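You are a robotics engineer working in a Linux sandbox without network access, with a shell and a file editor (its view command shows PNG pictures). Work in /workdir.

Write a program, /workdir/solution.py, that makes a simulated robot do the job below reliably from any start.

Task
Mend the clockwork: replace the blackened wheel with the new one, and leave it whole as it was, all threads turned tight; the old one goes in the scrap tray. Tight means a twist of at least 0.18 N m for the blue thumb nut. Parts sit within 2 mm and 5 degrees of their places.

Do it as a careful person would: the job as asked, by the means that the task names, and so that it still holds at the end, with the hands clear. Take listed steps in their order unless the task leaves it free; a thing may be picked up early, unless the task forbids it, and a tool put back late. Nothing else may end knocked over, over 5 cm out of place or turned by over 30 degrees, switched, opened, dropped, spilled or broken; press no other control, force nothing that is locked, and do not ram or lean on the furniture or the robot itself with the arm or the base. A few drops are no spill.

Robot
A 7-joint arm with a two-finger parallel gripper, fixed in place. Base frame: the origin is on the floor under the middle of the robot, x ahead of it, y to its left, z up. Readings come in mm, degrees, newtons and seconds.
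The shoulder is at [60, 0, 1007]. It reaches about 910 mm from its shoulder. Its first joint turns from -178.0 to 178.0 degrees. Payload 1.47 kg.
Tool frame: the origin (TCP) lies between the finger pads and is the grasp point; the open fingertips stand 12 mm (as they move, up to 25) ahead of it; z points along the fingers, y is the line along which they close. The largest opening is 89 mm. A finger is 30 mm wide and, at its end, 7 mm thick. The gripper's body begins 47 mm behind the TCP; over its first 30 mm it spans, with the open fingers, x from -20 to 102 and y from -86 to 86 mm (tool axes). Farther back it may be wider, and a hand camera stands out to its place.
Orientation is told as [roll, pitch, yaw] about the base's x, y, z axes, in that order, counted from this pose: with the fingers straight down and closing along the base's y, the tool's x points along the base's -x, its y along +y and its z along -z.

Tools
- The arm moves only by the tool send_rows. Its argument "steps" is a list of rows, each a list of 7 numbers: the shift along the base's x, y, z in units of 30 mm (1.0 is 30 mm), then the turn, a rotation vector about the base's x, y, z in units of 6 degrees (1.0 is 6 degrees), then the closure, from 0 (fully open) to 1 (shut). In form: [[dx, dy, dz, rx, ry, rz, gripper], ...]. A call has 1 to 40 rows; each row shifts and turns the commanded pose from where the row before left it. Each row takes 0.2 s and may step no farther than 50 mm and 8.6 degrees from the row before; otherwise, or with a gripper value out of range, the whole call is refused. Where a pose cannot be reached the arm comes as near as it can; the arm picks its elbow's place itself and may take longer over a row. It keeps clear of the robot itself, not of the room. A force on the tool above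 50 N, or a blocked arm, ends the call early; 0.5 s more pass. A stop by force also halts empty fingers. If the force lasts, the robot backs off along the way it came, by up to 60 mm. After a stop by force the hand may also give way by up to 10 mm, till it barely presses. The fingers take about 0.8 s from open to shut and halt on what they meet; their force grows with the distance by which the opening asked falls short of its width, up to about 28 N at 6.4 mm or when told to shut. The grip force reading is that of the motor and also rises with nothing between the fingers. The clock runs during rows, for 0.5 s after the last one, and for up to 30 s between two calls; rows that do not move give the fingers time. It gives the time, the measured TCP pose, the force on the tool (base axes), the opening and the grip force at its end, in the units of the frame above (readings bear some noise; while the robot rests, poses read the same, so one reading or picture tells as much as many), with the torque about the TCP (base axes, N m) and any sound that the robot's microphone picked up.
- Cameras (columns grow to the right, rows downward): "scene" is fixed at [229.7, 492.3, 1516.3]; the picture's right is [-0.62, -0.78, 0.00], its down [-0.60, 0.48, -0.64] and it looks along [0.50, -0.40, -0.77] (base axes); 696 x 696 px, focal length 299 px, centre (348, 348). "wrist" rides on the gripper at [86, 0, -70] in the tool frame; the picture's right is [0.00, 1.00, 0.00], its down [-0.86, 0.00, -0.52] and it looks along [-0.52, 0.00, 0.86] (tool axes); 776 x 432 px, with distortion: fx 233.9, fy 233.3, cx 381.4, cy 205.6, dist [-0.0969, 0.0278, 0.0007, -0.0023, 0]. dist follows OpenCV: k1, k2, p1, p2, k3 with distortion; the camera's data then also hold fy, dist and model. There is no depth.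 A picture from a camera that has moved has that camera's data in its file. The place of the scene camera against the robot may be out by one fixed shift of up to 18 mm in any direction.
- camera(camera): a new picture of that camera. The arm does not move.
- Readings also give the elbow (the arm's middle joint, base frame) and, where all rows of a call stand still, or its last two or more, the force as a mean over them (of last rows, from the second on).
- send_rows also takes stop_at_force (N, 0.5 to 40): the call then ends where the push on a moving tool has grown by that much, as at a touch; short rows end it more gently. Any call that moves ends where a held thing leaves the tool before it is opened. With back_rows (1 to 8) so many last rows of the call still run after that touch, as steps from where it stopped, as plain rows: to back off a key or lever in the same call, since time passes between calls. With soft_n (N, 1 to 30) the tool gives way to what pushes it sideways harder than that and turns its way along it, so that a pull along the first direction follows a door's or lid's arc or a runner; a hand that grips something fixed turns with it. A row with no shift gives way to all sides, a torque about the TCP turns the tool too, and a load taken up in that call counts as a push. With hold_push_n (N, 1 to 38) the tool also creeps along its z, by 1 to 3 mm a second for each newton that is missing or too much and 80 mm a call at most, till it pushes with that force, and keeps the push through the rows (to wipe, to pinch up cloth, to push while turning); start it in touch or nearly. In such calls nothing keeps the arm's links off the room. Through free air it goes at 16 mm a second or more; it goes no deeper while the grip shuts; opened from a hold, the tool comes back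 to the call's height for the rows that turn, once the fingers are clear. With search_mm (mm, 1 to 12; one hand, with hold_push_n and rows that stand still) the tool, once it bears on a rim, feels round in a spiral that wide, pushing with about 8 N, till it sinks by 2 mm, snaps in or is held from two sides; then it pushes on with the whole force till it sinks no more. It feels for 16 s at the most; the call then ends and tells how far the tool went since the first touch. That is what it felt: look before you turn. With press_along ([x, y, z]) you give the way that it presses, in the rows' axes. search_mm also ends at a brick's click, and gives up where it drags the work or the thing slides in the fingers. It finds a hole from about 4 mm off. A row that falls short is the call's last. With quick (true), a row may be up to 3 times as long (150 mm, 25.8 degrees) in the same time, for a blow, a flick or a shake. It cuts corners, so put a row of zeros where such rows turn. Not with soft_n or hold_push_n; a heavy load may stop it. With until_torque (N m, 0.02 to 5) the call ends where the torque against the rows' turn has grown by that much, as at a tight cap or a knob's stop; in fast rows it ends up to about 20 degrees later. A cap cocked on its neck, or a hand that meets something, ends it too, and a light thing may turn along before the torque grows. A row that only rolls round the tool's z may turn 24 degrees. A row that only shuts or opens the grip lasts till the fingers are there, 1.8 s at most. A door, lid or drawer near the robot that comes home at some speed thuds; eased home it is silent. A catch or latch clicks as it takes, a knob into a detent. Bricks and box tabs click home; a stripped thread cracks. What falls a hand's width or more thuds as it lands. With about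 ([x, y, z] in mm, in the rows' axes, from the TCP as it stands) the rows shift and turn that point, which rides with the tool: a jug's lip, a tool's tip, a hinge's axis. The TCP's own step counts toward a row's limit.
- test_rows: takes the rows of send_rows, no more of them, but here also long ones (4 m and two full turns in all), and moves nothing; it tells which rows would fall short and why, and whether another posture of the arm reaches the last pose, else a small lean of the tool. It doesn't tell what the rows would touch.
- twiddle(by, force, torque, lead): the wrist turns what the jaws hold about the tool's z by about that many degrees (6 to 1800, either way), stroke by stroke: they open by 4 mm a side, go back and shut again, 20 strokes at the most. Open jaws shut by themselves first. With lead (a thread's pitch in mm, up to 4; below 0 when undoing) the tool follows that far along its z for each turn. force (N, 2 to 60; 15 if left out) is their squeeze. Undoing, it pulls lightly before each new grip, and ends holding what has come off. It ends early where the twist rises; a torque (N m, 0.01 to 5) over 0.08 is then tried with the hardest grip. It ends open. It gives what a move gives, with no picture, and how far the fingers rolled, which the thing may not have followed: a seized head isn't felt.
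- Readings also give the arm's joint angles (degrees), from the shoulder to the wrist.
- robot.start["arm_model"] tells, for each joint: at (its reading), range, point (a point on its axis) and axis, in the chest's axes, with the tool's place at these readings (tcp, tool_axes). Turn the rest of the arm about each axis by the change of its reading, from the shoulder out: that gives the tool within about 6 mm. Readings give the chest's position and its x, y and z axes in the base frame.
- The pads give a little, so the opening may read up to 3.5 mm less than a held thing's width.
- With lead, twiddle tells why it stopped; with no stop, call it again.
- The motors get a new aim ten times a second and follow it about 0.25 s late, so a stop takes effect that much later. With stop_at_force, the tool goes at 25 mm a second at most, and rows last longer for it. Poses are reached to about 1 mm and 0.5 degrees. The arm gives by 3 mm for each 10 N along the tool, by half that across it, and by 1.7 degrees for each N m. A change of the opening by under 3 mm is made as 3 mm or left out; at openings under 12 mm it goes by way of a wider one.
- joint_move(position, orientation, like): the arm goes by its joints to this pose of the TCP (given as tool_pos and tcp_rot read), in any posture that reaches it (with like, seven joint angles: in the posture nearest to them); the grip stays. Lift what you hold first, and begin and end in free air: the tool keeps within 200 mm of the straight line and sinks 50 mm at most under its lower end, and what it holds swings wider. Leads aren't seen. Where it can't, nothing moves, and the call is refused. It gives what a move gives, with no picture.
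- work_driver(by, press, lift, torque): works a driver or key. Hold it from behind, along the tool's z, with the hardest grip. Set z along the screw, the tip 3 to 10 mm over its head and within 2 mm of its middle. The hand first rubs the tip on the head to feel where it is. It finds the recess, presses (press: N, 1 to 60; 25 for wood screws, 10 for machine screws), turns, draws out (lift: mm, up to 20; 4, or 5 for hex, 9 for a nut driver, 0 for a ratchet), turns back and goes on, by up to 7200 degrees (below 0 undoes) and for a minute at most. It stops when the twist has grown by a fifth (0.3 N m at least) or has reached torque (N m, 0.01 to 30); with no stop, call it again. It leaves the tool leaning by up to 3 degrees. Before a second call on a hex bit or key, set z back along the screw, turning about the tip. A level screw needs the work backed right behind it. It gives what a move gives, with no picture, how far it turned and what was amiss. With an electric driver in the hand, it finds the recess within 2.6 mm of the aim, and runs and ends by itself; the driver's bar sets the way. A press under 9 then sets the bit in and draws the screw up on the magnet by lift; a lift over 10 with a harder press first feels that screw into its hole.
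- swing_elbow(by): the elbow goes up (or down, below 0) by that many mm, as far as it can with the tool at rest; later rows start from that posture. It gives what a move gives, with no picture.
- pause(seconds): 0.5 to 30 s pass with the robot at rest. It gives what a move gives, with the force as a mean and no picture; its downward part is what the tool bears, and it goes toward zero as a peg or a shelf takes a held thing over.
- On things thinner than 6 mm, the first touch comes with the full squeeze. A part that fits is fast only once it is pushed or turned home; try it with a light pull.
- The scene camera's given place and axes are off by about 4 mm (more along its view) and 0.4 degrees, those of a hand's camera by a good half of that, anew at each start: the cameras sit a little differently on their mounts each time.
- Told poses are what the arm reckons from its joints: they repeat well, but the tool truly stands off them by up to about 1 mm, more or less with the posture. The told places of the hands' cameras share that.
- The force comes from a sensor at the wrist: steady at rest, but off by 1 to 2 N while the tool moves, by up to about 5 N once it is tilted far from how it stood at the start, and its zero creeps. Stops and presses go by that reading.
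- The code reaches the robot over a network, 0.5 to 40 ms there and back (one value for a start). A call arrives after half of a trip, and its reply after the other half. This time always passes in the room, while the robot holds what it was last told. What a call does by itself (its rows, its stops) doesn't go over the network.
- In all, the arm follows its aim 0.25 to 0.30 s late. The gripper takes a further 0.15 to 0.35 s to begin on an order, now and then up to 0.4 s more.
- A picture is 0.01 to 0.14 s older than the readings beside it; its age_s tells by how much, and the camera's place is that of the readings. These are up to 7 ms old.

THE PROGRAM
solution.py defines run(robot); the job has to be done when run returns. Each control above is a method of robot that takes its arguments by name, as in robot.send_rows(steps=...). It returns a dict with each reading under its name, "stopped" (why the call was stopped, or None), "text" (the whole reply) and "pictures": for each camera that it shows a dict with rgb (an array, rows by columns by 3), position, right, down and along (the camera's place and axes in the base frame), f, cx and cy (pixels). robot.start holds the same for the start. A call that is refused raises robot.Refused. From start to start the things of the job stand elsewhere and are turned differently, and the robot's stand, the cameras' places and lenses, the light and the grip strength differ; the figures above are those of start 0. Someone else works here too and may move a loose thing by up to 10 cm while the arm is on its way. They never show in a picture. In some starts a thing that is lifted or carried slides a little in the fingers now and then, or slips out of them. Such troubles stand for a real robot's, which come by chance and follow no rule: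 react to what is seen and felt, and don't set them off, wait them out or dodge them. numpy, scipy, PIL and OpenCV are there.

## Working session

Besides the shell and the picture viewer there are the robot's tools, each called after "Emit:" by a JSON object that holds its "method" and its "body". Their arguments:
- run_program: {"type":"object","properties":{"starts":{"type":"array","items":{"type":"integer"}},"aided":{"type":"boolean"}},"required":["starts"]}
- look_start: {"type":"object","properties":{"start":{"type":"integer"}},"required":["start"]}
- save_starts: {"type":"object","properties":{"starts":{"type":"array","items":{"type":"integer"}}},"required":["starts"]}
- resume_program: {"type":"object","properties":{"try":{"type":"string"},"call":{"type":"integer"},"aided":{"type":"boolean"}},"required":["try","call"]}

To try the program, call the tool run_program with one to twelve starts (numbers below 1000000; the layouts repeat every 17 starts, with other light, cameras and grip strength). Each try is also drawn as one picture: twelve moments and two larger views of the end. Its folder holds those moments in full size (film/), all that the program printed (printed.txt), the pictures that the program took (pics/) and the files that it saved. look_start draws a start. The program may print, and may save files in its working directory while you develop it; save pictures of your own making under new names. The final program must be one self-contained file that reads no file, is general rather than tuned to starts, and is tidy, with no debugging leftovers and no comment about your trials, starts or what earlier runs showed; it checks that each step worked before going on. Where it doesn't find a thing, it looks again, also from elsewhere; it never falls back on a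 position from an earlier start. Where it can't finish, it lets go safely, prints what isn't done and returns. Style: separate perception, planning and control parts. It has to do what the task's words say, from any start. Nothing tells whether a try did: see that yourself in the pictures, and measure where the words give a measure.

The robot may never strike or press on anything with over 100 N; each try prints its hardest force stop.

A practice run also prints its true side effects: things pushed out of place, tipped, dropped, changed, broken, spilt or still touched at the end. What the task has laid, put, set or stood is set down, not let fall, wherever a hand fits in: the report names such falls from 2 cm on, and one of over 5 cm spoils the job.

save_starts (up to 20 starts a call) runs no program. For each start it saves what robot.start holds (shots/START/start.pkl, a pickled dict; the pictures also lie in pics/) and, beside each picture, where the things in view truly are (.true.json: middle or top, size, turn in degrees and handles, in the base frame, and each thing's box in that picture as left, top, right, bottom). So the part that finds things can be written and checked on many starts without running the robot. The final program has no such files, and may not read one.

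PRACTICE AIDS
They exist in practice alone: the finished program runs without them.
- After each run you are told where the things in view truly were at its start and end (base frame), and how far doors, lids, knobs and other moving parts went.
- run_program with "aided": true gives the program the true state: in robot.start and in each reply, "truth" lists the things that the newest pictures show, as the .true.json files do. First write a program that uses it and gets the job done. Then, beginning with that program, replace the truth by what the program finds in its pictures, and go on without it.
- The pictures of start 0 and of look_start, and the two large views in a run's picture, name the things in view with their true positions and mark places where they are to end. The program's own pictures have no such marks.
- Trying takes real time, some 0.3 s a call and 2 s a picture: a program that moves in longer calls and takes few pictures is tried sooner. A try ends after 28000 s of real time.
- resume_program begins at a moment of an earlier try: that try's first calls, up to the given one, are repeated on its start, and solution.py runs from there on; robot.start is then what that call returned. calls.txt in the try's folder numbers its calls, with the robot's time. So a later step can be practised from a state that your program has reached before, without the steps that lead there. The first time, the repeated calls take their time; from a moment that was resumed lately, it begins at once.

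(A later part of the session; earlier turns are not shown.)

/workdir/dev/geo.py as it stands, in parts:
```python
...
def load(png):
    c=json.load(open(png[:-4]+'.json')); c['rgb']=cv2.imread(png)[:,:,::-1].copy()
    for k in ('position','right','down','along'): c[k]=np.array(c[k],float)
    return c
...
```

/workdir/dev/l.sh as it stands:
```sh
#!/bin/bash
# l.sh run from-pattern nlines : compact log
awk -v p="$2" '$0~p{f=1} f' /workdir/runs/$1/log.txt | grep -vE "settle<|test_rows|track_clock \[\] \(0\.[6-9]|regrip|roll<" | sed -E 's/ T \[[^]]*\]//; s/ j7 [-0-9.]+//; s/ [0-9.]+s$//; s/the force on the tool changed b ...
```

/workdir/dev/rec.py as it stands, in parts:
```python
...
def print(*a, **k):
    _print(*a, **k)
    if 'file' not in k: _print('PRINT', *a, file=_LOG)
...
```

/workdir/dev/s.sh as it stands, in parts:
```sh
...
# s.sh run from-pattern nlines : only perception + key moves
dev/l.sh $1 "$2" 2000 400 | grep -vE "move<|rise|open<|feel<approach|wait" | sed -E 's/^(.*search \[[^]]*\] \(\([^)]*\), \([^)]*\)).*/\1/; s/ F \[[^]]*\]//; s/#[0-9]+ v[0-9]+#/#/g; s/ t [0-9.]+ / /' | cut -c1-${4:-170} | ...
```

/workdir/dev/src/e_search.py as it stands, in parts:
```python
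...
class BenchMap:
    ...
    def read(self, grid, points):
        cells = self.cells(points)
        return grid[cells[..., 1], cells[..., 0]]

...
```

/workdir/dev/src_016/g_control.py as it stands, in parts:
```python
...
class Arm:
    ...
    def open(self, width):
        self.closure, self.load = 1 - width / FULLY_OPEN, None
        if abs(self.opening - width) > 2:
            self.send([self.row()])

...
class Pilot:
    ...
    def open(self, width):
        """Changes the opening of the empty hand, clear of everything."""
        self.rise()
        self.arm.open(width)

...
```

Emit:
{"method": "run_program", "body": {"starts": [102,110,114,116,124,129], "aided": true}}

```text
start 102: the program ran to its end; ended at 1629 s after 835 calls; force stops 0; side effects: none; picture: runs/017_start102/film.png
truly, at the start (base frame, mm): clockwork plate middle [636.0, 194.0, 817.0], turned -51.0 degrees; new wheel middle [541.0, 354.0, 795.0], turned 154.0 degrees; copper third wheel middle [612.0, 175.0, 821.0], turned -51.0 degrees; silver escape wheel middle [633.0, 150.0, 821.0], turned -51.0 degrees; brass bridge middle [612.0, 175.0, 841.0], turned -51.0 degrees; blue thumb nut middle [567.0, 231.0, 851.0], turned -51.0 degrees; blue thumb nut middle [658.0, 119.0, 851.0], turned -51.0 degrees; blackened wheel middle [592.0, 200.0, 821.0], turned -51.0 degrees; clock scrap top [375.0, 410.0, 784.0], turned -45.0 degrees
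truly, at the end (base frame, mm): clockwork plate middle [635.0, 193.0, 817.0], turned -51.0 degrees; new wheel middle [591.0, 199.0, 821.0], turned 95.0 degrees; copper third wheel middle [611.0, 175.0, 821.0], turned 84.0 degrees; silver escape wheel middle [632.0, 149.0, 821.0], turned -162.0 degrees; brass bridge middle [610.0, 175.0, 841.0], turned -51.0 degrees; blue thumb nut middle [621.0, 340.0, 786.0], turned 83.0 degrees; blue thumb nut middle [491.0, 421.0, 786.0], turned -65.0 degrees; blackened wheel middle [374.0, 411.0, 799.0], turned -14.0 degrees; clock scrap top [373.0, 409.0, 784.0], turned -46.0 degrees; wheel stand middle [435.0, 308.0, 791.0], turned -135.0 degrees; small motor middle [668.0, 371.0, 798.0], turned -45.0 degrees; capacitor middle [647.0, 435.0, 795.0], turned -45.0 degrees; relay middle [597.0, 470.0, 790.0], turned -30.0 degrees; scrap tray middle [373.0, 409.0, 791.0], turned -46.0 degrees; double-a battery middle [763.0, 311.0, 787.0], turned -45.0 degrees; double-a battery middle [799.0, 276.0, 787.0], turned -45.0 degrees
truly, parts that move: battery tester test key slides from 0 (shut) to 3 (open) mm: -0 at the start, -0 to -0 on the way, -0 at the end; parts meter test key slides from 0 (shut) to 3 (open) mm: -0 at the start, -0 to -0 on the way, -0 at the end; battery charger power switch slides from 0 (shut) to 12 (open) mm: 0 at the start, 0 to 0 on the way, 0 at the end; repair bench left top drawer slides from 0 (shut) to 384 (open) mm: 0 at the start, 0 to 0 on the way, 0 at the end
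DEV first thumb nut tilt 90
DEV first thumb nut tilt 176
DEV silver wheel tilt 51
DEV silver wheel tilt 146
DEV copper wheel tilt 138
Setback: something is in the hand's way.
Setback: something is in the hand's way.
Setback: something is in the hand's way.
Setback: something is in the hand's way.
Setback: something is in the hand's way.
Setback: something is in the hand's way.
Setback: the spot for the new wheel is not clear.
DEV new wheel tilt 130
Setback: the spot for the silver wheel is not clear.
Setback: the spot for the silver wheel is not clear.
Setback: the spot for the silver wheel is not clear.
Setback: the spot for the silver wheel is not clear.
Setback: the spot for the silver wheel is not clear.
Setback: the spot for the silver wheel is not clear.
Setback: the spot for the silver wheel is not clear.
Setback: a move fell short (out of reach).
Setback: a move fell short (out of reach).
Setback: a move fell short (out of reach).
Setback: a move fell short (out of reach).
Setback: a move fell short (out of reach).
Setback: a move fell short (out of reach).
Setback: a move fell short (out of reach).
Setback: a move fell short (out of reach).
Stopped: too many setbacks. Not done: fit the first thumb nut; fit the second thumb nut; leave the clockwork in its place; see that the blackened wheel lies in the scrap tray.

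start 110: the program ran to its end; ended at 1207 s after 602 calls; force stops 0; side effects: none; picture: runs/017_start110/film.png
truly, at the start (base frame, mm): clockwork plate middle [659.0, 127.0, 817.0], turned -38.0 degrees; new wheel middle [530.0, 213.0, 795.0], turned 104.0 degrees; copper third wheel middle [641.0, 103.0, 821.0], turned -38.0 degrees; silver escape wheel middle [666.0, 83.0, 821.0], turned -38.0 degrees; brass bridge middle [641.0, 103.0, 841.0], turned -38.0 degrees; blue thumb nut middle [584.0, 147.0, 851.0], turned -38.0 degrees; blue thumb nut middle [698.0, 59.0, 851.0], turned -38.0 degrees; blackened wheel middle [616.0, 123.0, 821.0], turned -38.0 degrees; clock scrap top [410.0, 375.0, 784.0], turned -45.0 degrees; wheel stand middle [470.0, 272.0, 791.0], turned -135.0 degrees; scrap tray middle [410.0, 375.0, 791.0], turned -45.0 degrees; flux remover pad middle [399.0, 541.0, 795.0], turned -45.0 degrees; sponge middle [244.0, 527.0, 796.0], turned -25.0 degrees
truly, at the end (base frame, mm): clockwork plate middle [648.0, 141.0, 817.0], turned -39.0 degrees; new wheel middle [605.0, 138.0, 821.0], turned 87.0 degrees; copper third wheel middle [486.0, 394.0, 795.0], turned 82.0 degrees; silver escape wheel middle [389.0, 252.0, 796.0], turned 141.0 degrees; brass bridge middle [693.0, 245.0, 784.0], turned -40.0 degrees; blue thumb nut middle [578.0, 292.0, 786.0], turned -11.0 degrees; blue thumb nut middle [581.0, 342.0, 786.0], turned 79.0 degrees; blackened wheel middle [409.0, 374.0, 799.0], turned -30.0 degrees; clock scrap top [409.0, 373.0, 784.0], turned -45.0 degrees; scrap tray middle [409.0, 373.0, 791.0], turned -45.0 degrees; wheel stand middle [470.0, 272.0, 791.0], turned -135.0 degrees; flux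 remover pad middle [399.0, 541.0, 795.0], turned -45.0 degrees; relay middle [633.0, 435.0, 790.0], turned -30.0 degrees; suspect relay middle [619.0, 506.0, 790.0], turned -55.0 degrees; capacitor middle [682.0, 400.0, 795.0], turned -45.0 degrees; small motor middle [704.0, 336.0, 798.0], turned -45.0 degrees
truly, parts that move: parts meter test key slides from 0 (shut) to 3 (open) mm: -0 at the start, -0 to -0 on the way, -0 at the end; battery tester test key slides from 0 (shut) to 3 (open) mm: -0 at the start, -0 to -0 on the way, -0 at the end; battery charger power switch slides from 0 (shut) to 12 (open) mm: 0 at the start, 0 to 0 on the way, 0 at the end; repair bench left top drawer slides from 0 (shut) to 384 (open) mm: 0 at the start, 0 to 0 on the way, 0 at the end
Setback: the silver wheel slipped out of the fingers.
Setback: the copper wheel slipped out of the fingers.
DEV first thumb nut tilt 89
Setback: the spot for the first thumb nut is not clear.
DEV silver wheel tilt 52
DEV silver wheel tilt 146
DEV copper wheel tilt 137
DEV new wheel tilt 131
Setback: the fingers met something on their way to the copper wheel.
Setback: the fingers met something on their way to the copper wheel.
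Setback: the fingers met something on their way to the copper wheel.
Setback: the fingers met something on their way to the copper wheel.
Setback: a move fell short (out of reach).
Setback: a move fell short (out of reach).
Setback: a move fell short (out of reach).
Setback: a move fell short (out of reach).
Stopped: too many setbacks. Not done: fit the copper wheel; fit the silver wheel; fit the bridge; fit the first thumb nut; fit the second thumb nut; leave the clockwork in its place; see that the blackened wheel lies in the scrap tray.

start 114: the program ran to its end; ended at 1885 s after 939 calls; force stops 0; side effects: clock new on the floor; picture: runs/017_start114/film.png
truly, at the start (base frame, mm): clockwork plate middle [717.0, 174.0, 817.0], turned -37.0 degrees; new wheel middle [604.0, 301.0, 795.0], turned 46.0 degrees; copper third wheel middle [700.0, 150.0, 821.0], turned -37.0 degrees; silver escape wheel middle [725.0, 131.0, 821.0], turned -37.0 degrees; brass bridge middle [700.0, 150.0, 841.0], turned -37.0 degrees; blue thumb nut middle [642.0, 193.0, 851.0], turned -37.0 degrees; blue thumb nut middle [758.0, 107.0, 851.0], turned -37.0 degrees; blackened wheel middle [674.0, 169.0, 821.0], turned -37.0 degrees; clock scrap top [445.0, 339.0, 784.0], turned -45.0 degrees; scrap tray middle [445.0, 339.0, 791.0], turned -45.0 degrees; flux remover pad middle [435.0, 506.0, 795.0], turned -45.0 degrees; sponge middle [279.0, 491.0, 796.0], turned -25.0 degrees; wheel stand middle [506.0, 237.0, 791.0], turned -135.0 degrees; solder reel middle [392.0, 619.0, 794.0], turned -45.0 degrees; faulty circuit board middle [551.0, 580.0, 790.0], turned -45.0 degrees; silicone mat middle [551.0, 580.0, 782.0], turned -45.0 degrees
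truly, at the end (base frame, mm): clockwork plate middle [701.0, 172.0, 817.0], turned -38.0 degrees; new wheel middle [873.0, -110.0, 15.0], turned 177.0 degrees; copper third wheel middle [540.0, 375.0, 795.0], turned 97.0 degrees; silver escape wheel middle [581.0, 100.0, 795.0], turned 90.0 degrees; brass bridge middle [686.0, 51.0, 784.0], turned -41.0 degrees; blue thumb nut middle [557.0, 156.0, 792.0], turned -10.0 degrees; blue thumb nut middle [588.0, 380.0, 786.0], turned 79.0 degrees; blackened wheel middle [446.0, 339.0, 799.0], turned -30.0 degrees; clock scrap top [445.0, 340.0, 784.0], turned -45.0 degrees; sponge middle [279.0, 491.0, 796.0], turned -25.0 degrees; flux remover pad middle [435.0, 506.0, 795.0], turned -45.0 degrees; solder reel middle [381.0, 621.0, 794.0], turned -44.0 degrees; scrap tray middle [445.0, 340.0, 791.0], turned -45.0 degrees; faulty circuit board middle [551.0, 580.0, 790.0], turned -45.0 degrees; silicone mat middle [551.0, 580.0, 782.0], turned -45.0 degrees; wheel stand middle [506.0, 237.0, 791.0], turned -135.0 degrees
truly, parts that move: parts meter test key slides from 0 (shut) to 3 (open) mm: -0 at the start, -0 to -0 on the way, -0 at the end; battery tester test key slides from 0 (shut) to 3 (open) mm: -0 at the start, -0 to -0 on the way, -0 at the end; repair bench left top drawer slides from 0 (shut) to 384 (open) mm: 0 at the start, 0 to 0 on the way, 0 at the end
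DEV first thumb nut tilt 90
DEV first thumb nut tilt 0
DEV first thumb nut tilt 90
DEV silver wheel tilt 50
DEV silver wheel tilt 179
Setback: the copper wheel is not where it was.
DEV copper wheel tilt 138
Setback: the fingers missed the new wheel.
Setback: the spot for the new wheel is not clear.
Setback: the spot for the new wheel is not clear.
Setback: the new wheel slipped out of the fingers.
Setback: the fingers missed the new wheel.
Setback: the fingers missed the new wheel.
Setback: the fingers missed the new wheel.
Setback: the fingers missed the new wheel.
Setback: the fingers missed the new wheel.
Setback: the fingers missed the new wheel.
Setback: the fingers missed the new wheel.
Setback: the fingers missed the new wheel.
Stopped: too many setbacks. Not done: fit the new wheel; fit the copper wheel; fit the silver wheel; fit the bridge; fit the first thumb nut; fit the second thumb nut; leave the clockwork in its place; see that the blackened wheel lies in the scrap tray.

start 116: the program ran to its end; ended at 1691 s after 920 calls; force stops 0; side effects: none; picture: runs/017_start116/film.png
truly, at the start (base frame, mm): clockwork plate middle [723.0, 154.0, 817.0], turned -94.0 degrees; new wheel middle [593.0, 350.0, 795.0], turned 165.0 degrees; copper third wheel middle [693.0, 156.0, 821.0], turned -94.0 degrees; silver escape wheel middle [690.0, 124.0, 821.0], turned -94.0 degrees; brass bridge middle [693.0, 156.0, 841.0], turned -94.0 degrees; blue thumb nut middle [698.0, 228.0, 851.0], turned -94.0 degrees; blue thumb nut middle [687.0, 84.0, 851.0], turned -94.0 degrees; blackened wheel middle [695.0, 188.0, 821.0], turned -94.0 degrees; clock scrap top [445.0, 410.0, 784.0], turned -45.0 degrees; wheel stand middle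 [506.0, 308.0, 791.0], turned -135.0 degrees; scrap tray middle [445.0, 410.0, 791.0], turned -45.0 degrees
truly, at the end (base frame, mm): clockwork plate middle [720.0, 154.0, 817.0], turned -94.0 degrees; new wheel middle [693.0, 188.0, 821.0], turned 132.0 degrees; copper third wheel middle [691.0, 156.0, 821.0], turned 155.0 degrees; silver escape wheel middle [688.0, 124.0, 821.0], turned -160.0 degrees; brass bridge middle [690.0, 156.0, 841.0], turned -94.0 degrees; blue thumb nut middle [696.0, 228.0, 851.0], turned -40.0 degrees; blue thumb nut middle [685.0, 84.0, 851.0], turned -109.0 degrees; blackened wheel middle [444.0, 411.0, 799.0], turned -30.0 degrees; clock scrap top [445.0, 410.0, 784.0], turned -45.0 degrees; scrap tray middle [445.0, 410.0, 791.0], turned -45.0 degrees; wheel stand middle [506.0, 308.0, 791.0], turned -135.0 degrees; flux remover pad middle [435.0, 576.0, 795.0], turned -45.0 degrees; sponge middle [279.0, 562.0, 796.0], turned -25.0 degrees; relay middle [668.0, 470.0, 790.0], turned -30.0 degrees; suspect relay middle [654.0, 541.0, 790.0], turned -55.0 degrees; solder reel middle [392.0, 690.0, 794.0], turned -45.0 degrees
truly, parts that move: parts meter test key slides from 0 (shut) to 3 (open) mm: -0 at the start, -0 to -0 on the way, -0 at the end; repair bench left top drawer slides from 0 (shut) to 384 (open) mm: 0 at the start, 0 to 0 on the way, 0 at the end; battery tester test key slides from 0 (shut) to 3 (open) mm: -0 at the start, -0 to -0 on the way, -0 at the end
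DEV first thumb nut tilt 90
DEV first thumb nut tilt 177
DEV silver wheel tilt 52
DEV silver wheel tilt 145
DEV copper wheel tilt 138
Setback: the spot for the new wheel is not clear.
DEV new wheel tilt 131
The first thumb nut took a twist of 0.36 N m.
The second thumb nut took a twist of 0.41 N m.
The clockwork is mended, and the blackened wheel lies in the scrap tray.

start 124: the program ran to its end; ended at 2092 s after 819 calls; force stops 0; side effects: clock third on the floor; picture: runs/017_start124/film.png
truly, at the start (base frame, mm): clockwork plate middle [758.0, 122.0, 817.0], turned -51.0 degrees; new wheel middle [617.0, 94.0, 795.0], turned 125.0 degrees; copper third wheel middle [735.0, 103.0, 821.0], turned -51.0 degrees; silver escape wheel middle [755.0, 78.0, 821.0], turned -51.0 degrees; brass bridge middle [735.0, 103.0, 841.0], turned -51.0 degrees; blue thumb nut middle [690.0, 159.0, 851.0], turned -51.0 degrees; blue thumb nut middle [781.0, 47.0, 851.0], turned -51.0 degrees; blackened wheel middle [715.0, 128.0, 821.0], turned -51.0 degrees; clock scrap top [481.0, 304.0, 784.0], turned -45.0 degrees; scrap tray middle [481.0, 304.0, 791.0], turned -45.0 degrees; sponge middle [315.0, 456.0, 796.0], turned -25.0 degrees; wheel stand middle [541.0, 202.0, 791.0], turned -135.0 degrees; flux remover pad middle [470.0, 470.0, 795.0], turned -45.0 degrees
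truly, at the end (base frame, mm): clockwork plate middle [718.0, 126.0, 817.0], turned -51.0 degrees; new wheel middle [617.0, 94.0, 795.0], turned 125.0 degrees; silver escape wheel middle [652.0, 35.0, 795.0], turned -60.0 degrees; brass bridge middle [621.0, 308.0, 784.0], turned -40.0 degrees; blue thumb nut middle [628.0, 228.0, 786.0], turned -88.0 degrees; blue thumb nut middle [749.0, -12.0, 786.0], turned -96.0 degrees; blackened wheel middle [675.0, 132.0, 821.0], turned -51.0 degrees; clock scrap top [481.0, 304.0, 784.0], turned -45.0 degrees; wheel stand middle [541.0, 202.0, 791.0], turned -135.0 degrees; scrap tray middle [481.0, 304.0, 791.0], turned -45.0 degrees; small motor middle [774.0, 265.0, 798.0], turned -45.0 degrees; relay middle [704.0, 364.0, 790.0], turned -30.0 degrees; capacitor middle [753.0, 329.0, 795.0], turned -45.0 degrees; suspect relay middle [689.0, 435.0, 790.0], turned -55.0 degrees; flux remover pad middle [470.0, 470.0, 795.0], turned -45.0 degrees; parts meter test key middle [794.0, 419.0, 810.0], slid to -0.0 (shut 0.0, open 3.0)
truly, parts that move: battery tester test key slides from 0 (shut) to 3 (open) mm: -0 at the start, -0 to -0 on the way, -0 at the end; parts meter test key slides from 0 (shut) to 3 (open) mm: -0 at the start, -0 to -0 on the way, -0 at the end; repair bench left top drawer slides from 0 (shut) to 384 (open) mm: 0 at the start, 0 to 0 on the way, 0 at the end; soldering station power switch slides from 0 (shut) to 14 (open) mm: 0 at the start, 0 to 0 on the way, 0 at the end
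Setback: the copper wheel slipped out of the fingers.
Setback: the copper wheel is not where it was.
Setback: the copper wheel is not where it was.
Setback: the copper wheel is not where it was.
Setback: the place is out of the arm's reach.
Setback: a move fell short (out of reach).
Stopped: the copper wheel cannot be found. Not done: take off the copper wheel; put the blackened wheel in the scrap tray; overturn; overturn; overturn; overturn; fit the new wheel; fit the copper wheel; fit the silver wheel; fit the bridge; fit the first thumb nut; fit the second thumb nut; leave the clockwork in its place; see that the blackened wheel lies in the scrap tray.

start 129: the program ran to its end; ended at 1727 s after 927 calls; force stops 0; side effects: none; picture: runs/017_start129/film.png
truly, at the start (base frame, mm): clockwork plate middle [673.0, 119.0, 817.0], turned -24.0 degrees; new wheel middle [547.0, 296.0, 795.0], turned -35.0 degrees; copper third wheel middle [661.0, 92.0, 821.0], turned -24.0 degrees; silver escape wheel middle [690.0, 79.0, 821.0], turned -24.0 degrees; brass bridge middle [661.0, 92.0, 841.0], turned -24.0 degrees; blue thumb nut middle [595.0, 120.0, 851.0], turned -24.0 degrees; blue thumb nut middle [727.0, 63.0, 851.0], turned -24.0 degrees; blackened wheel middle [632.0, 104.0, 821.0], turned -24.0 degrees; clock scrap top [445.0, 339.0, 784.0], turned -45.0 degrees; wheel stand middle [506.0, 237.0, 791.0], turned -135.0 degrees; scrap tray middle [445.0, 339.0, 791.0], turned -45.0 degrees
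truly, at the end (base frame, mm): clockwork plate middle [671.0, 118.0, 817.0], turned -23.0 degrees; new wheel middle [629.0, 103.0, 821.0], turned -52.0 degrees; copper third wheel middle [658.0, 90.0, 821.0], turned -112.0 degrees; silver escape wheel middle [688.0, 78.0, 821.0], turned -156.0 degrees; brass bridge middle [659.0, 90.0, 841.0], turned -24.0 degrees; blue thumb nut middle [593.0, 119.0, 851.0], turned -68.0 degrees; blue thumb nut middle [725.0, 62.0, 851.0], turned -25.0 degrees; blackened wheel middle [444.0, 339.0, 799.0], turned -30.0 degrees; clock scrap top [444.0, 338.0, 784.0], turned -47.0 degrees; scrap tray middle [444.0, 338.0, 791.0], turned -47.0 degrees; flux remover pad middle [435.0, 506.0, 795.0], turned -45.0 degrees; wheel stand middle [506.0, 237.0, 791.0], turned -135.0 degrees; sponge middle [279.0, 491.0, 796.0], turned -25.0 degrees; relay middle [668.0, 400.0, 790.0], turned -30.0 degrees; suspect relay middle [654.0, 470.0, 790.0], turned -55.0 degrees; faulty circuit board middle [551.0, 580.0, 790.0], turned -45.0 degrees
truly, parts that move: parts meter test key slides from 0 (shut) to 3 (open) mm: -0 at the start, -0 to -0 on the way, -0 at the end; battery tester test key slides from 0 (shut) to 3 (open) mm: -0 at the start, -0 to -0 on the way, -0 at the end; repair bench left top drawer slides from 0 (shut) to 384 (open) mm: 0 at the start, 0 to 0 on the way, 0 at the end
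DEV first thumb nut tilt 90
DEV first thumb nut tilt 178
DEV silver wheel tilt 52
Setback: the fingers met something on their way to the silver wheel.
Setback: the fingers met something on their way to the silver wheel.
Setback: the fingers met something on their way to the silver wheel.
DEV silver wheel tilt 147
DEV copper wheel tilt 137
DEV new wheel tilt 131
The first thumb nut took a twist of 0.30 N m.
The second thumb nut took a twist of 0.31 N m.
The clockwork is mended, and the blackened wheel lies in the scrap tray.
```

```bash
cd /workdir; dev/l.sh 017_start124 "STEP park copper" 400 200 | grep -v "open<" | sed -E 's/^(.*search \[[^]]*\] \(\([^)]*\), \([^)]*\)).*/\1/; s/ F \[[^]]*\]//' | cut -c1-170 | head -90
```

```text
STEP park copper wheel
#246 feel<rise t 438.8 [650.9, 34.8, 894.8] [0.5, 0.0, -59.9] op 27.7 0.1  
#248 move<travel t 441.3 [695.5, 106.7, 895.6] [-0.4, 0.1, -50.5] op 23.8 0.1  
#249 feel<approach t 442.8 [694.2, 107.6, 870.0] [0.1, 0.3, -50.5] op 23.8 0.1  
#250 v23#252 feel<grip t 445.6 [695.0, 107.0, 849.3] [-0.3, 0.1, -50.5] op 23.8 0.1  
#253 shut<grip t 446.7 [695.0, 107.0, 849.4] [-0.3, 0.1, -50.5] op 11.3 27.8  
#254 feel<fetch t 449.6 [695.1, 106.7, 892.3] [0.2, 0.2, -50.5] op 11.3 27.8  
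#256 feel<rise t 453.0 [695.0, 106.6, 912.7] [0.2, 0.2, -50.5] op 11.3 28.1  
#257 move<travel t 454.4 [691.9, -11.0, 912.1] [-0.2, 0.0, -75.0] op 7.4 1.5  
#258 feel<approach t 454.8 [692.1, -11.5, 911.5] [-0.2, -0.1, -75.0] op 0.0 22.8 row 1: the held thing left the tool 
PRINT Setback: the copper wheel slipped out of the fingers.
#259 wait t 456.4 [692.0, -11.4, 911.3] [-0.2, -0.1, -74.9] op 0.0 23.1  
#262 move<travel t 460.6 [665.9, -123.7, 905.4] [0.1, 0.0, -51.1] op 88.9 0.1  
#263 v24#264 move<travel t 462.1 [679.3, 3.4, 904.8] [0.0, -0.1, -51.2] op 88.9 0.0  
#265 v25#266 move<travel t 463.1 [756.6, -8.5, 905.2] [0.0, 0.1, -51.2] op 88.9 0.1  
#267 v26    on_its_pin ['copper wheel'] (0.06, [694.6 106.9 810. ] y12.8 t0.0)  ERR [ 348.6 1613.9  810. ] tilt 137
    search ['copper wheel'] ((0.62, [618.2  91.5 789.6] y53.6 t3.1), (0.60, [616.3  92.5 815.6] y125.2 t173.0)
#268 move<travel t 493.6 [595.0, 74.4, 1069.3] [0.2, 15.1, -172.0] op 88.9 0.1  
#269 v27#270 move<travel t 495.2 [537.5, 254.0, 1070.1] [0.1, 14.9, -151.8] op 88.9 0.0  
#271 v28#272 move<travel t 496.9 [420.6, 402.1, 1069.9] [-0.4, 15.0, -131.8] op 88.9 0.0  
#273 v29    search ['copper wheel'] ((0.30, [617.   92.3 785.5] y129.2 t39.8), (0.25, [616.6 102.8 781.3] y47.5 t6.5)
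#274 move<travel t 530.4 [727.3, -0.5, 905.2] [0.0, 0.1, -61.8] op 88.9 0.1  
#275 v30#276 move<travel t 531.8 [744.3, 117.6, 905.1] [0.0, -0.1, -61.9] op 88.9 0.1  
#277 v31#278 move<travel t 532.9 [750.5, 73.0, 905.2] [0.1, 0.0, -61.4] op 88.9 0.1  
#279 v32    on_its_pin ['copper wheel'] (0.04, [694.8 107.3 806.4] y-28.2 t0.0)  ERR [ 348.8 1614.3  806.4] tilt 137
    search ['copper wheel'] ((0.48, [649.8  29.6 807.8] y157.6 t171.3), (0.46, [651.3  31.2 780.5] y14.0 t4.0)
#280 move<travel t 565.8 [199.9, 227.6, 905.4] [0.2, 0.2, -72.4] op 88.9 0.1  
#281 v33#282 move<travel t 568.0 [256.1, 340.7, 903.7] [-0.3, -0.1, -72.4] op 88.9 0.0  
#283 v34#284 move<travel t 569.5 [196.3, 236.8, 904.0] [0.3, -0.1, -72.4] op 88.9 0.0  
#285 move<travel t 570.8 [282.7, 201.8, 905.3] [-0.3, -0.1, -72.2] op 88.9 0.1  
#286 move<travel t 572.0 [370.8, 284.2, 904.9] [0.0, 0.1, -72.2] op 88.9 0.1  
#287 v35    search ['copper wheel'] ((0.09, [210.2 372.3 807.8] y23.3 t140.5), (0.09, [229.4 418.2 779.6] y0.7 t4.5)
#288 move<travel t 589.1 [475.8, 487.4, 904.1] [0.0, 0.1, -11.9] op 88.9 0.0  
#289 v36#290 move<travel t 590.5 [406.4, 594.6, 906.0] [0.1, -0.1, -12.1] op 88.9 0.1  
#291 v37#292 move<travel t 592.4 [449.9, 574.1, 904.8] [0.1, 0.0, -12.0] op 88.9 0.1  
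#293 move<travel t 593.3 [450.4, 573.8, 904.8] [-0.1, -0.5, -11.5] op 88.9 0.1  
#294 v38    search ['copper wheel'] ((0.13, [475.7 615.8 779.8] y0.6 t7.5), (0.18, [449.1 464.6 820.3] y156.0 t173.0)
#295 move<travel t 616.2 [599.4, -38.4, 1070.7] [0.1, 15.4, 176.0] op 88.9 0.1  
#296 v39#297 move<travel t 618.4 [574.1, 166.6, 1070.1] [-0.2, 14.9, -162.2] op 88.9 0.0  
#298 v40#299 move<travel t 620.0 [485.5, 332.5, 1070.2] [0.4, 15.1, -141.6] op 88.9 0.0  
#300 v41    search ['copper wheel'] ((0.52, [837.3 424.2 804.2] y75.3 t129.0), (0.52, [ 917.4 -230.   805. ] y-122.3 t135.3)
#301 move<travel t 654.0 [709.7, 243.8, 905.3] [-0.1, -0.1, -22.1] op 88.9 0.0  
#302 v42#303 move<travel t 656.1 [668.3, 332.5, 904.9] [-0.1, -0.1, -22.4] op 88.9 0.1  
#304 v43#305 move<travel t 657.8 [672.5, 329.4, 904.9] [-0.1, -0.1, -22.3] op 88.9 0.0  
#306 v44    search ['copper wheel'] ((0.21, [893.3 333.4 780.1] y109.7 t20.7), (0.21, [749.  329.5 814.7] y-115.2 t142.7)
#307 move<travel t 674.2 [567.0, 271.7, 904.8] [0.3, -0.2, -22.4] op 88.9 0.1  
#308 move<travel t 677.2 [603.0, -189.6, 904.6] [-0.3, 0.5, -104.1] op 88.9 0.0  
#309 move<travel t 678.5 [717.0, -231.4, 905.6] [0.1, -0.3, -104.7] op 88.9 0.1  
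#310 v45#311 move<travel t 679.6 [734.9, -156.8, 905.0] [0.0, -0.2, -103.9] op 88.9 0.1  
#312 v46#313 move<travel t 681.1 [617.4, -128.7, 904.5] [0.1, -0.1, -103.9] op 88.9 0.0  
#314 move<travel t 682.1 [606.5, -181.4, 904.6] [0.0, 0.1, -104.3] op 88.9 0.1  
#315 move<travel t 683.3 [719.2, -220.0, 906.3] [-0.1, 0.0, -104.3] op 88.9 0.0  
#316 v47    search ['copper wheel'] ((0.22, [ 997.7 -250.1  806.6] y-133.4 t135.4), (0.11, [ 981.2 -221.5  809.1] y125.6 t177.7)
#317 move<travel t 699.6 [606.5, -182.5, 905.3] [0.0, 0.0, -104.4] op 88.9 0.1  
#318 move<travel t 701.5 [600.4, 1.6, 905.3] [-0.1, -0.1, -61.7] op 88.9 0.0  
#319 move<travel t 703.5 [720.1, 1.0, 906.0] [0.3, 0.3, -61.3] op 88.9 0.0  
#320 v48#321 move<travel t 705.9 [741.6, 121.0, 904.3] [-0.2, 0.0, -61.6] op 88.9 0.0  
#322 v49#323 move<travel t 707.1 [749.1, 72.9, 904.4] [-0.2, 0.0, -61.6] op 88.9 0.0  
#324 v50    on_its_pin ['copper wheel'] (0.04, [694.7 106.7 808.4] y-5.7 t0.0)  ERR [ 348.7 1613.7  808.4] tilt 137
    search ['copper wheel'] ((0.50, [649.3  29.8 808.5] y157.6 t169.7), (0.39, [651.6  29.5 780. ] y9.8 t8.0)
#325 move<travel t 742.2 [392.8, -426.3, 1070.0] [0.3, 15.0, 127.8] op 88.9 0.0  
#326 v51#327 move<travel t 743.9 [518.0, -286.8, 1070.5] [-0.1, 15.0, 148.3] op 88.9 0.2  
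#328 v52#329 move<travel t 745.5 [588.2, -111.7, 1070.6] [0.4, 14.9, 168.2] op 88.9 0.1  
#330 v53    search ['copper wheel'] ((0.31, [613.2  91.5 782. ] y-8.1 t13.1), (0.32, [651.   41.6 780.6] y2.8 t3.3)
#331 move<travel t 780.1 [587.6, -111.9, 1070.0] [-0.1, 0.0, -47.2] op 88.9 0.2  
#332 move<travel t 782.9 [754.6, -56.4, 905.6] [-0.1, 0.1, -47.4] op 88.9 0.1  
#333 v54#334 move<travel t 784.5 [753.2, 46.5, 904.7] [-0.2, -0.1, -47.0] op 88.9 0.1  
#335 v55#336 move<travel t 785.3 [755.9, 37.5, 905.5] [-0.1, -0.1, -47.0] op 88.9 0.1  
#337 v56    search ['copper wheel'] ((0.14, [992.4  48.7 807. ] y154.2 t146.4), (0.13, [1011.9   55.8  808.8] y172.4 t176.4)
#338 move<travel t 801.1 [675.3, -109.0, 903.8] [0.2, -0.1, -71.6] op 88.9 0.0  
#339 v57#340 move<travel t 803.3 [731.0, 2.3, 905.7] [-0.1, 0.3, -71.2] op 88.9 0.1  
#341 v58#342 move<travel t 804.3 [754.9, -45.8, 904.5] [0.2, -0.1, -71.1] op 88.9 0.0  
#343 v59    on_its_pin ['copper wheel'] (0.06, [694.4 106.5 808.8] y-51.6 t0.0)  ERR [ 348.4 1613.5  808.8] tilt 137
    search ['copper wheel'] ((0.61, [623.5  92.3 788.6] y54.4 t1.0), (0.59, [624.6  92.4 818.2] y126.9 t176.9)
#344 move<travel t 830.2 [636.2, -37.2, 903.7] [0.0, -0.1, -71.1] op 88.9 0.0  
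#345 move<travel t 832.0 [617.6, -135.0, 905.3] [0.0, 0.1, -35.6] op 88.9 0.0  
#346 move<travel t 833.4 [734.6, -162.2, 905.2] [0.0, 0.1, -36.1] op 88.9 0.1  
#347 v60#348 move<travel t 834.8 [617.6, -134.9, 905.7] [0.0, -0.2, -36.1] op 88.9 0.0  
#349 move<travel t 836.0 [631.5, -49.9, 904.9] [-0.2, 0.0, -35.7] op 88.9 0.2  
#350 move<travel t 838.0 [750.7, -60.2, 905.5] [-0.1, 0.1, -35.6] op 88.9 0.0  
#351 v61#352 move<travel t 838.9 [751.7, -36.5, 905.1] [0.4, 0.0, -35.7] op 88.9 0.1  
#353 v62    search ['copper wheel'] ((0.15, [7.419e+02 5.000e-01 7.839e+02] y48.2 t33.3), (0.18, [746.3 -14.  805. ] y178.1 t135.9)
#354 move<travel t 857.1 [345.8, 458.4, 1069.0] [-0.1, 14.9, -122.0] op 88.9 0.0  
#355 v63#356 move<travel t 859.7 [172.1, 528.6, 1070.3] [-0.2, 15.1, -102.0] op 88.9 0.1  
#357 v64#358 move<travel t 861.6 [-15.0, 534.7, 1069.8] [0.1, 15.2, -82.0] op 88.9 0.1  
#359 v65    search ['copper wheel'] ((0.53, [ -3.4 867.3 806.6] y-180.0 t135.5), (0.47, [  9.  854.5 805.6] y179.8 t133.4)
#360 move<travel t 893.6 [-14.9, 534.9, 1070.3] [0.0, 0.0, -36.4] op 88.9 0.1  
#361 move<travel t 896.2 [13.7, 693.4, 906.2] [0.0, 0.0, -36.6] op 88.9 0.0  
#362 v66#363 move<travel t 897.8 [5.3, 694.8, 903.5] [0.0, 0.0, -36.6] op 88.9 0.1  
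#364 v67#365 move<travel t 899.2 [103.7, 693.4, 904.7] [0.0, 0.1, -36.5] op 88.9 0.1  
```

```bash
cd /workdir && python - <<'E'
exec(open('/workdir/dev/m_core.py').read())
for n in (23,24,25,26,27,29):
    v=pickle.load(open(f'runs/017_start124/v{n:03d}.pkl','rb'))
    print(n,[(t['centre'],t['tilt']) for t in v['truth'] if 'copper' in t['name']])
E
ls runs/017_start124/film runs/017_start124/pics | head -30; python - <<'E'
import cv2,pickle,numpy as np
ims=[pickle.load(open(f'/workdir/runs/017_start124/v{n:03d}.pkl','rb'))['pictures']['wrist']['rgb'][:,:,::-1] for n in (24,25,27,39)]
cv2.imwrite('/workdir/dev/m0.png',np.vstack([np.hstack(ims[:2]),np.hstack(ims[2:])]))
E
```

```text
23 [([695.0, 107.0, 821.0], 0)]
24 [([346.0, -1507.0, 15.0], 137)]
25 [([346.0, -1507.0, 15.0], 137)]
26 [([346.0, -1507.0, 15.0], 137)]
27 [([346.0, -1507.0, 15.0], 137)]
29 [([346.0, -1507.0, 15.0], 137)]
runs/017_start124/film:
00_0s.png
01_116s.png
02_165s.png
03_227s.png
04_314s.png
05_433s.png
06_654s.png
07_946s.png
08_1317s.png
09_1568s.png
10_1873s.png
11_2092s.png

runs/017_start124/pics:
000_scene.json
000_scene.png
000_wrist.json
000_wrist.png
003_wrist.json
003_wrist.png
006_wrist.json
006_wrist.png
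008_wrist.json
008_wrist.png
011_wrist.json
011_wrist.png
013_wrist.json
013_wrist.png
016_wrist.json
```

View /workdir/dev/m0.png

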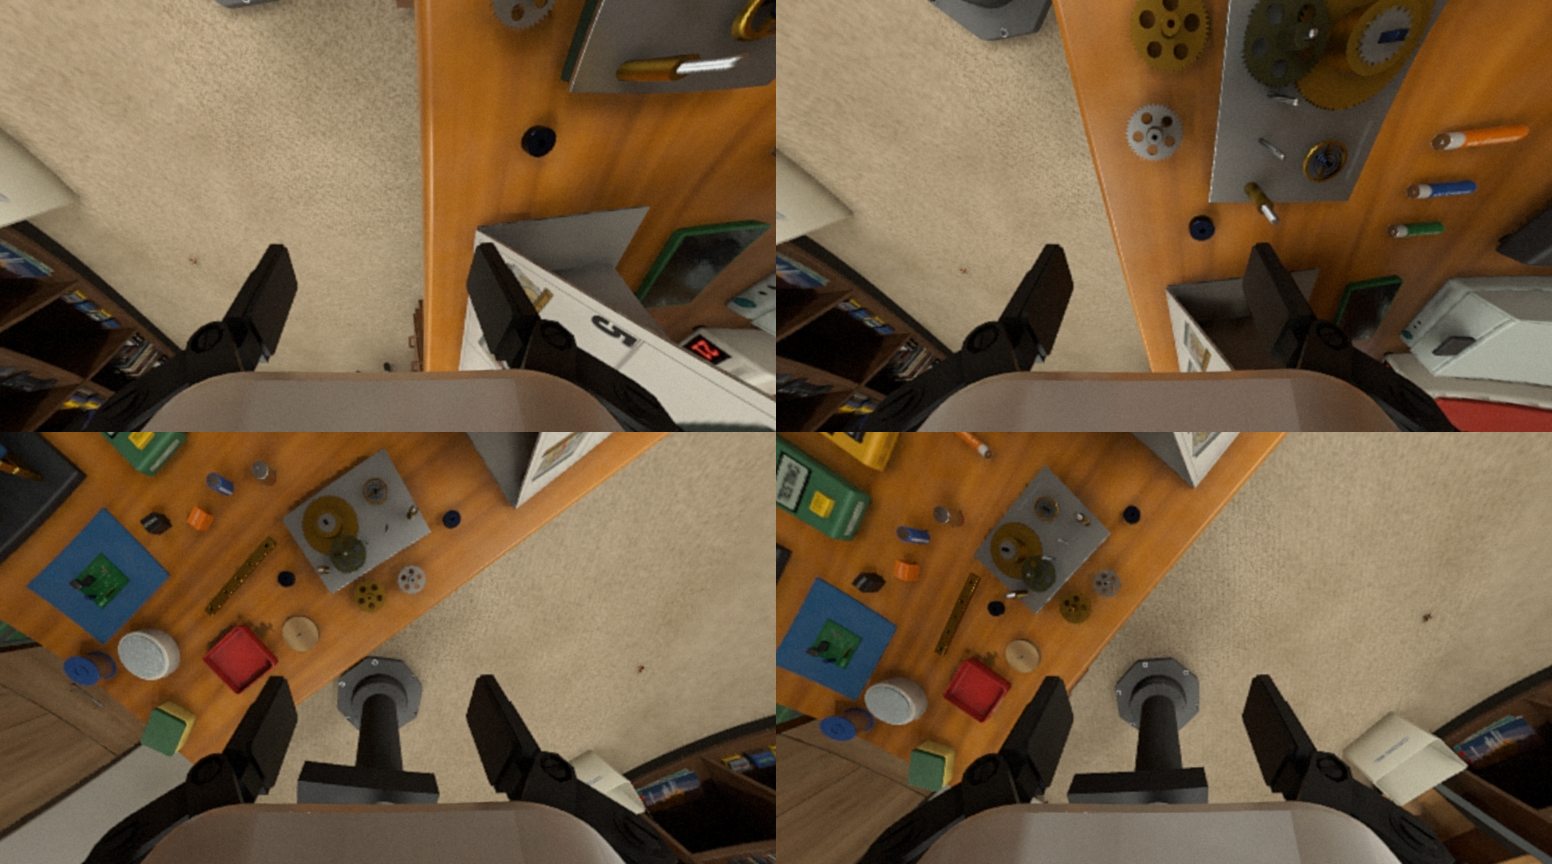

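```bash
cd /workdir && grep -n "PRINT\|STEP" runs/017_start102/log.txt | sed -n 8,60p | cut -c1-90 | uniq -f1 -c | head -40; f() { sed -n "$2" runs/$1/log.txt | grep -vE "settle<|track_clock|open<" | sed -E 's/ T \[[^]]*\]//; s/ j7 [-0-9.]+//; s/ [0-9.]+s$//; s/the force on the tool changed by as much as was asked/FORCE/; s/(SNAP [0-9]+).*/\1/; s/<[a-z_]+ t / t /; s/ t [0-9.]+ / /; s/^(.*search \[[^]]*\] \(\([^)]*\), \([^)]*\)).*/\1/' | cut -c1-${3:-170}; }; declare -f f > dev/f.sh; n=$(grep -n "something is in the hand" runs/017_start102/log.txt | head -1 | cut -d: -f1); f 017_start102 "$((n-16)),$((n+12))p"
```

```text
      1 289:STEP scrap blackened wheel
      1 321:STEP _overturn first thumb nut
      1 356:PRINT DEV first thumb nut tilt 90
      1 393:PRINT DEV first thumb nut tilt 176
      1 394:STEP _overturn silver wheel
      1 426:PRINT DEV silver wheel tilt 51
      1 461:PRINT DEV silver wheel tilt 146
      1 462:STEP _overturn copper wheel
      1 495:PRINT DEV copper wheel tilt 138
      1 496:STEP _overturn new wheel
      6 515:PRINT Setback: something is in the hand's way.
      1 550:PRINT Setback: the spot for the new wheel is not clear.
      1 572:PRINT DEV new wheel tilt 130
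      1 573:STEP install new wheel
      1 629:STEP install copper wheel
      1 696:STEP install silver wheel
      7 717:PRINT Setback: the spot for the silver wheel is not clear.
      1 870:STEP install bridge
      1 903:STEP install first thumb nut
      8 945:PRINT Setback: a move fell short (out of reach).
      1 1001:PRINT Stopped: too many setbacks. Not done: fit the first thumb nut; fit the second t
      1 1002:STEP put_away 
      1 1003:STEP let_go 
      1 1004:STEP stand_clear 
#431 move<travel [537.4, 357.4, 893.9] [0.0, -27.9, -34.6] F [0.4, 0.2, 0.0] op 62.7 0.0  
#432 feel<approach [538.1, 356.5, 845.2] [0.0, -28.1, -34.7] F [0.5, 0.2, 0.2] op 62.7 0.0  
#433 SNAP 54
    confirm ['new wheel'] (0.61, [541.  354.7 780. ] y10.1 t0.0)  ERR [0.  0.7 0. ] tilt 0
#435 feel<grip [537.4, 357.6, 807.8] [0.0, -28.1, -34.7] F [0.7, 0.0, 0.5] op 62.7 0.1  
#441 shut<grip [537.3, 358.2, 808.3] [0.0, -28.0, -34.7] F [0.56, 0.13, 0.32] op 49.9 28.1  
#442 test_rows can_reach<first_in_reach<set_down every row is in reach
#443 feel<rise [537.3, 357.9, 903.4] [0.0, -28.0, -34.7] F [0.7, 0.2, -0.4] op 49.9 27.7  
#444 move<travel [556.3, 336.4, 904.0] [-0.4, 55.9, -75.7] F [1.8, 1.3, 0.3] op 49.9 28.0  
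#445 feel<approach [554.1, 339.2, 848.6] [0.0, 55.9, -75.1] F [0.9, 2.1, 1.1] op 49.9 27.9 row 13: FORCE 
PRINT Setback: something is in the hand's way.
#446 test_rows can_reach<first_in_reach<set_down every row is in reach
#447 feel<rise [554.5, 337.8, 901.7] [-0.5, 56.1, -75.0] F [1.5, 0.8, 0.3] op 49.9 27.3  
#448 move<travel [555.5, 337.3, 903.0] [0.8, 56.1, -74.4] F [1.5, 1.0, 0.3] op 49.9 27.7  
#449 feel<approach [555.1, 338.8, 848.3] [-0.3, 55.5, -75.0] F [2.0, 3.2, 1.3] op 49.9 27.8 row 13: FORCE 
PRINT Setback: something is in the hand's way.
#450 test_rows can_reach<first_in_reach<set_down every row is in reach
#451 feel<rise [555.0, 337.4, 903.0] [-0.2, 55.7, -75.2] F [1.6, 1.5, 0.0] op 49.9 27.8  
#452 move<travel [554.9, 337.5, 903.7] [0.3, 56.0, -74.8] F [1.5, 1.4, 0.0] op 49.9 27.6  
#453 feel<approach [555.5, 339.7, 847.9] [0.0, 55.8, -74.7] F [3.2, 3.7, 1.8] op 49.9 27.7 row 13: FORCE 
PRINT Setback: something is in the hand's way.
#454 test_rows can_reach<first_in_reach<set_down every row is in reach
#455 feel<rise [554.9, 337.9, 902.9] [-0.5, 56.2, -75.6] F [1.8, 1.1, 0.1] op 49.9 27.5  
```

```bash
cd /workdir && . dev/f.sh; f 017_start102 "696,745p" 150 | grep -v test_rows; echo ......; f 017_start102 "903,958p" 200 | tail -22; grep -n "j7" runs/017_start102/log.txt | sed -n '/^94[0-9]/p' | cut -c1-260 | tail -3
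```

```text
STEP install silver wheel
#589 feel<rise [610.7, 174.9, 895.7] [0.0, -2.7, -50.3] F [0.6, -0.1, 0.2] op 23.7 0.0  
#592 move<travel [469.3, 202.2, 896.9] [0.1, -28.2, -106.9] F [0.4, -0.4, -0.5] op 53.8 0.0  
#593 feel<approach [469.4, 203.2, 848.9] [0.1, -28.2, -107.0] F [0.8, 0.1, 0.1] op 53.8 0.0  
#594 SNAP 78
    confirm ['silver wheel'] (0.17, [465.1 186.9 807.5] y-167.3 t146.3)  ERR [ 1.5  5.9 -1. ] tilt 145
#596 feel<grip [469.6, 202.2, 809.7] [-0.4, -28.1, -106.8] F [0.7, 0.1, 0.2] op 53.8 0.1  
#597 shut<grip [469.7, 202.2, 810.0] [-0.4, -28.0, -106.8] F [0.7, 0.03, 0.2] op 40.6 27.7  
#599 feel<rise [469.0, 202.4, 901.0] [0.2, -28.1, -107.0] F [0.8, -0.1, -0.7] op 40.6 27.7  
#600 move<travel [477.5, 227.8, 901.3] [0.3, 56.2, -89.5] F [1.6, 1.1, 0.8] op 40.6 27.5  
#601 feel<approach [475.7, 227.7, 836.1] [-0.8, 55.9, -91.0] F [1.9, 1.1, 0.8] op 40.6 27.8  
#602 SNAP 79
    in_hand ['silver wheel'] (0.15, [475.3 228.5 820. ] y170.4 t62.4)  HELD [-12.9  -0.2   9.7] y-100.0 t61.7 slant 118.3 ERR [ 1.4 -0.2  5.9] tilt 63
#603 feel<set_down [475.0, 226.8, 816.4] [0.5, 56.1, -89.4] F [1.9, 1.3, 0.8] op 40.6 27.8  
#604 feel<set_down [475.9, 226.2, 812.5] [0.5, 56.1, -89.4] F [2.0, 1.0, 1.7] op 40.6 27.5 row 5: FORCE 
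#605 SNAP 80
    in_hand ['silver wheel'] (0.13, [475.9 227.  796.4] y176.7 t62.2)  HELD [-12.9  -0.    9.7] y-94.0 t61.7 slant 118.3 ERR [0.8 0.3 6.4] tilt 62
PRINT Setback: the spot for the silver wheel is not clear.
#607 feel<rise [475.8, 227.1, 895.6] [-0.8, 55.9, -90.4] F [1.7, 1.1, 0.5] op 40.6 27.6  
#608 move<travel [531.4, 138.5, 896.0] [0.4, 56.1, -89.8] F [1.6, 1.2, 0.2] op 40.6 27.7  
#609 feel<approach [531.7, 140.4, 836.2] [-0.4, 56.3, -90.5] F [2.0, 0.9, 0.6] op 40.6 28.0  
#610 SNAP 81
    in_hand ['silver wheel'] (0.15, [531.6 141.3 820.1] y171.2 t62.0)  HELD [-12.9  -0.1   9.7] y-99.2 t61.7 slant 118.3 ERR [0.6 0.5 6.1] tilt 62
#611 feel<set_down [531.3, 139.0, 817.1] [0.1, 55.6, -90.1] F [1.7, 1.3, 0.6] op 40.6 27.0  
#612 feel<set_down [531.8, 138.8, 812.7] [0.1, 55.7, -89.9] F [1.5, 1.2, 1.7] op 40.6 27.3 row 5: FORCE 
#613 SNAP 82
    in_hand ['silver wheel'] (0.15, [531.8 139.5 796.6] y176.9 t62.6)  HELD [-12.9  -0.    9.7] y-93.7 t61.7 slant 118.3 ERR [ 0.7 -0.2  6.5] tilt 62
PRINT Setback: the spot for the silver wheel is not clear.
#615 feel<rise [531.1, 139.0, 896.2] [0.2, 55.7, -89.9] F [2.2, 1.2, 0.4] op 40.6 27.6  
#616 move<travel [588.1, 84.0, 896.0] [-0.7, 56.1, -135.6] F [2.2, 1.0, 0.9] op 40.6 27.2  
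#617 feel<approach [587.0, 82.9, 835.8] [0.2, 56.2, -134.7] F [1.7, 1.1, 0.6] op 40.6 27.9  
#618 SNAP 83
    in_hand ['silver wheel'] (0.14, [586.7  81.1 818.5] y126.7 t62.1)  HELD [-15.2   1.    8.4] y-99.0 t61.7 slant 118.3 ERR [ 0.  -3.4  5.5] tilt 62
#619 feel<set_down [587.6, 84.4, 817.0] [0.4, 55.7, -134.6] F [1.7, 1.2, 0.9] op 40.6 27.8  
#620 feel<set_down [587.2, 83.7, 812.6] [0.5, 55.9, -134.5] F [1.6, 0.8, 1.7] op 40.6 27.8 row 5: FORCE 
#621 SNAP 84
    in_hand ['silver wheel'] (0.17, [586.   81.2 794.7] y120.9 t62.4)  HELD [-16.3   0.9   7.8] y-104.9 t61.7 slant 118.3 ERR [-0.6 -3.4  4.7] tilt 62
PRINT Setback: the spot for the silver wheel is not clear.
#623 feel<rise [587.4, 84.5, 895.8] [-0.4, 55.7, -135.1] F [2.1, 1.2, 0.6] op 40.6 27.0  
#624 move<travel [357.6, 315.7, 896.0] [-0.7, 56.1, -15.7] F [1.9, 1.4, 0.2] op 40.6 27.7  
#625 feel<approach [355.5, 316.3, 836.3] [0.3, 56.1, -15.0] F [1.6, 1.0, 0.0] op 40.6 27.8  
#626 SNAP 85
    in_hand ['silver wheel'] (0.19, [354.4 315.5 820.2] y-114.0 t62.2)  HELD [-12.9  -1.1   9.7] y-99.4 t61.7 slant 118.3 ERR [-0.4 -1.1  6.2] tilt 62
......
#780 move<travel [230.4, 458.3, 904.6] [-0.3, 0.0, -42.6] F [0.5, 0.0, 0.3] op 89.0 0.0  
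#781 SNAP 114
#782 move<travel [188.9, 345.4, 904.9] [0.2, 0.3, -42.8] F [1.0, 0.0, 0.2] op 89.0 0.0  
#783 move<travel [293.0, 362.6, 904.9] [-0.2, -0.1, -42.5] F [0.6, 1.0, -0.1] op 89.0 0.0  
#784 move<travel [359.0, 461.3, 904.1] [-0.4, -0.2, -42.7] F [0.7, 0.2, 0.4] op 89.0 0.0  
#785 SNAP 115
    search ['first thumb nut'] ((0.59, [253.5 440.4 793.3] y0.8 t90.7), (0.53, [238.2 439.8 792.9] y1.4 t88.6)
#787 test_rows can_reach<first_in_reach<pick_up every row is in reach
#788 move<travel [293.8, 361.3, 905.4] [0.0, -0.1, -42.8] F [0.7, 0.2, -0.2] op 36.8 0.0  
#789 move<travel [200.5, 331.6, 895.6] [0.1, 49.0, -161.1] F [1.4, 0.7, 0.6] op 36.8 0.1  
PRINT Setback: a move fell short (out of reach).
#790 wait [200.5, 331.6, 895.7] [0.1, 49.0, -161.1] F [1.46, 0.73, 0.69] op 36.8 0.0  
#792 move<travel [236.3, 325.9, 904.7] [0.1, 0.1, -42.8] F [0.4, 0.2, 0.0] op 88.3 0.0  
#793 SNAP 116
#794 move<travel [232.8, 454.4, 905.5] [-0.3, -0.2, -43.2] F [0.9, 0.4, 0.3] op 88.3 0.1  
#795 SNAP 117
#796 move<travel [189.3, 341.3, 905.4] [0.3, 0.0, -43.1] F [0.7, 0.3, 0.1] op 88.3 0.0  
#797 move<travel [293.8, 358.5, 905.5] [-0.2, -0.2, -43.1] F [0.4, 0.2, 0.1] op 88.3 0.1  
#798 move<travel [360.3, 457.5, 904.4] [0.2, 0.0, -43.2] F [0.6, 0.2, 0.1] op 88.3 0.1  
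#799 SNAP 118
    search ['first thumb nut'] ((0.62, [254.  440.  792.5] y0.2 t90.5), (0.55, [238.7 439.8 792.2] y0.7 t89.0)
#801 test_rows can_reach<first_in_reach<pick_up every row is in reach
946:#790 wait<_pers t 1546.7 [200.5, 331.6, 895.7] [0.1, 49.0, -161.1] F [1.46, 0.73, 0.69] T [-0.11, 0.22, -0.05] op 36.8 0.0 j7 82.4  
947:#791 open<open<views_from t 1548.4 [200.5, 331.6, 895.7] [0.1, 49.0, -161.1] F [1.44, 0.74, 0.7] T [-0.1, 0.18, -0.06] op 88.3 0.0 j7 82.4  
948:#792 move<travel<views_from t 1552.6 [236.3, 325.9, 904.7] [0.1, 0.1, -42.8] F [0.4, 0.2, 0.0] T [-0.04, 0.09, 0.0] op 88.3 0.0 j7 -62.0  
```

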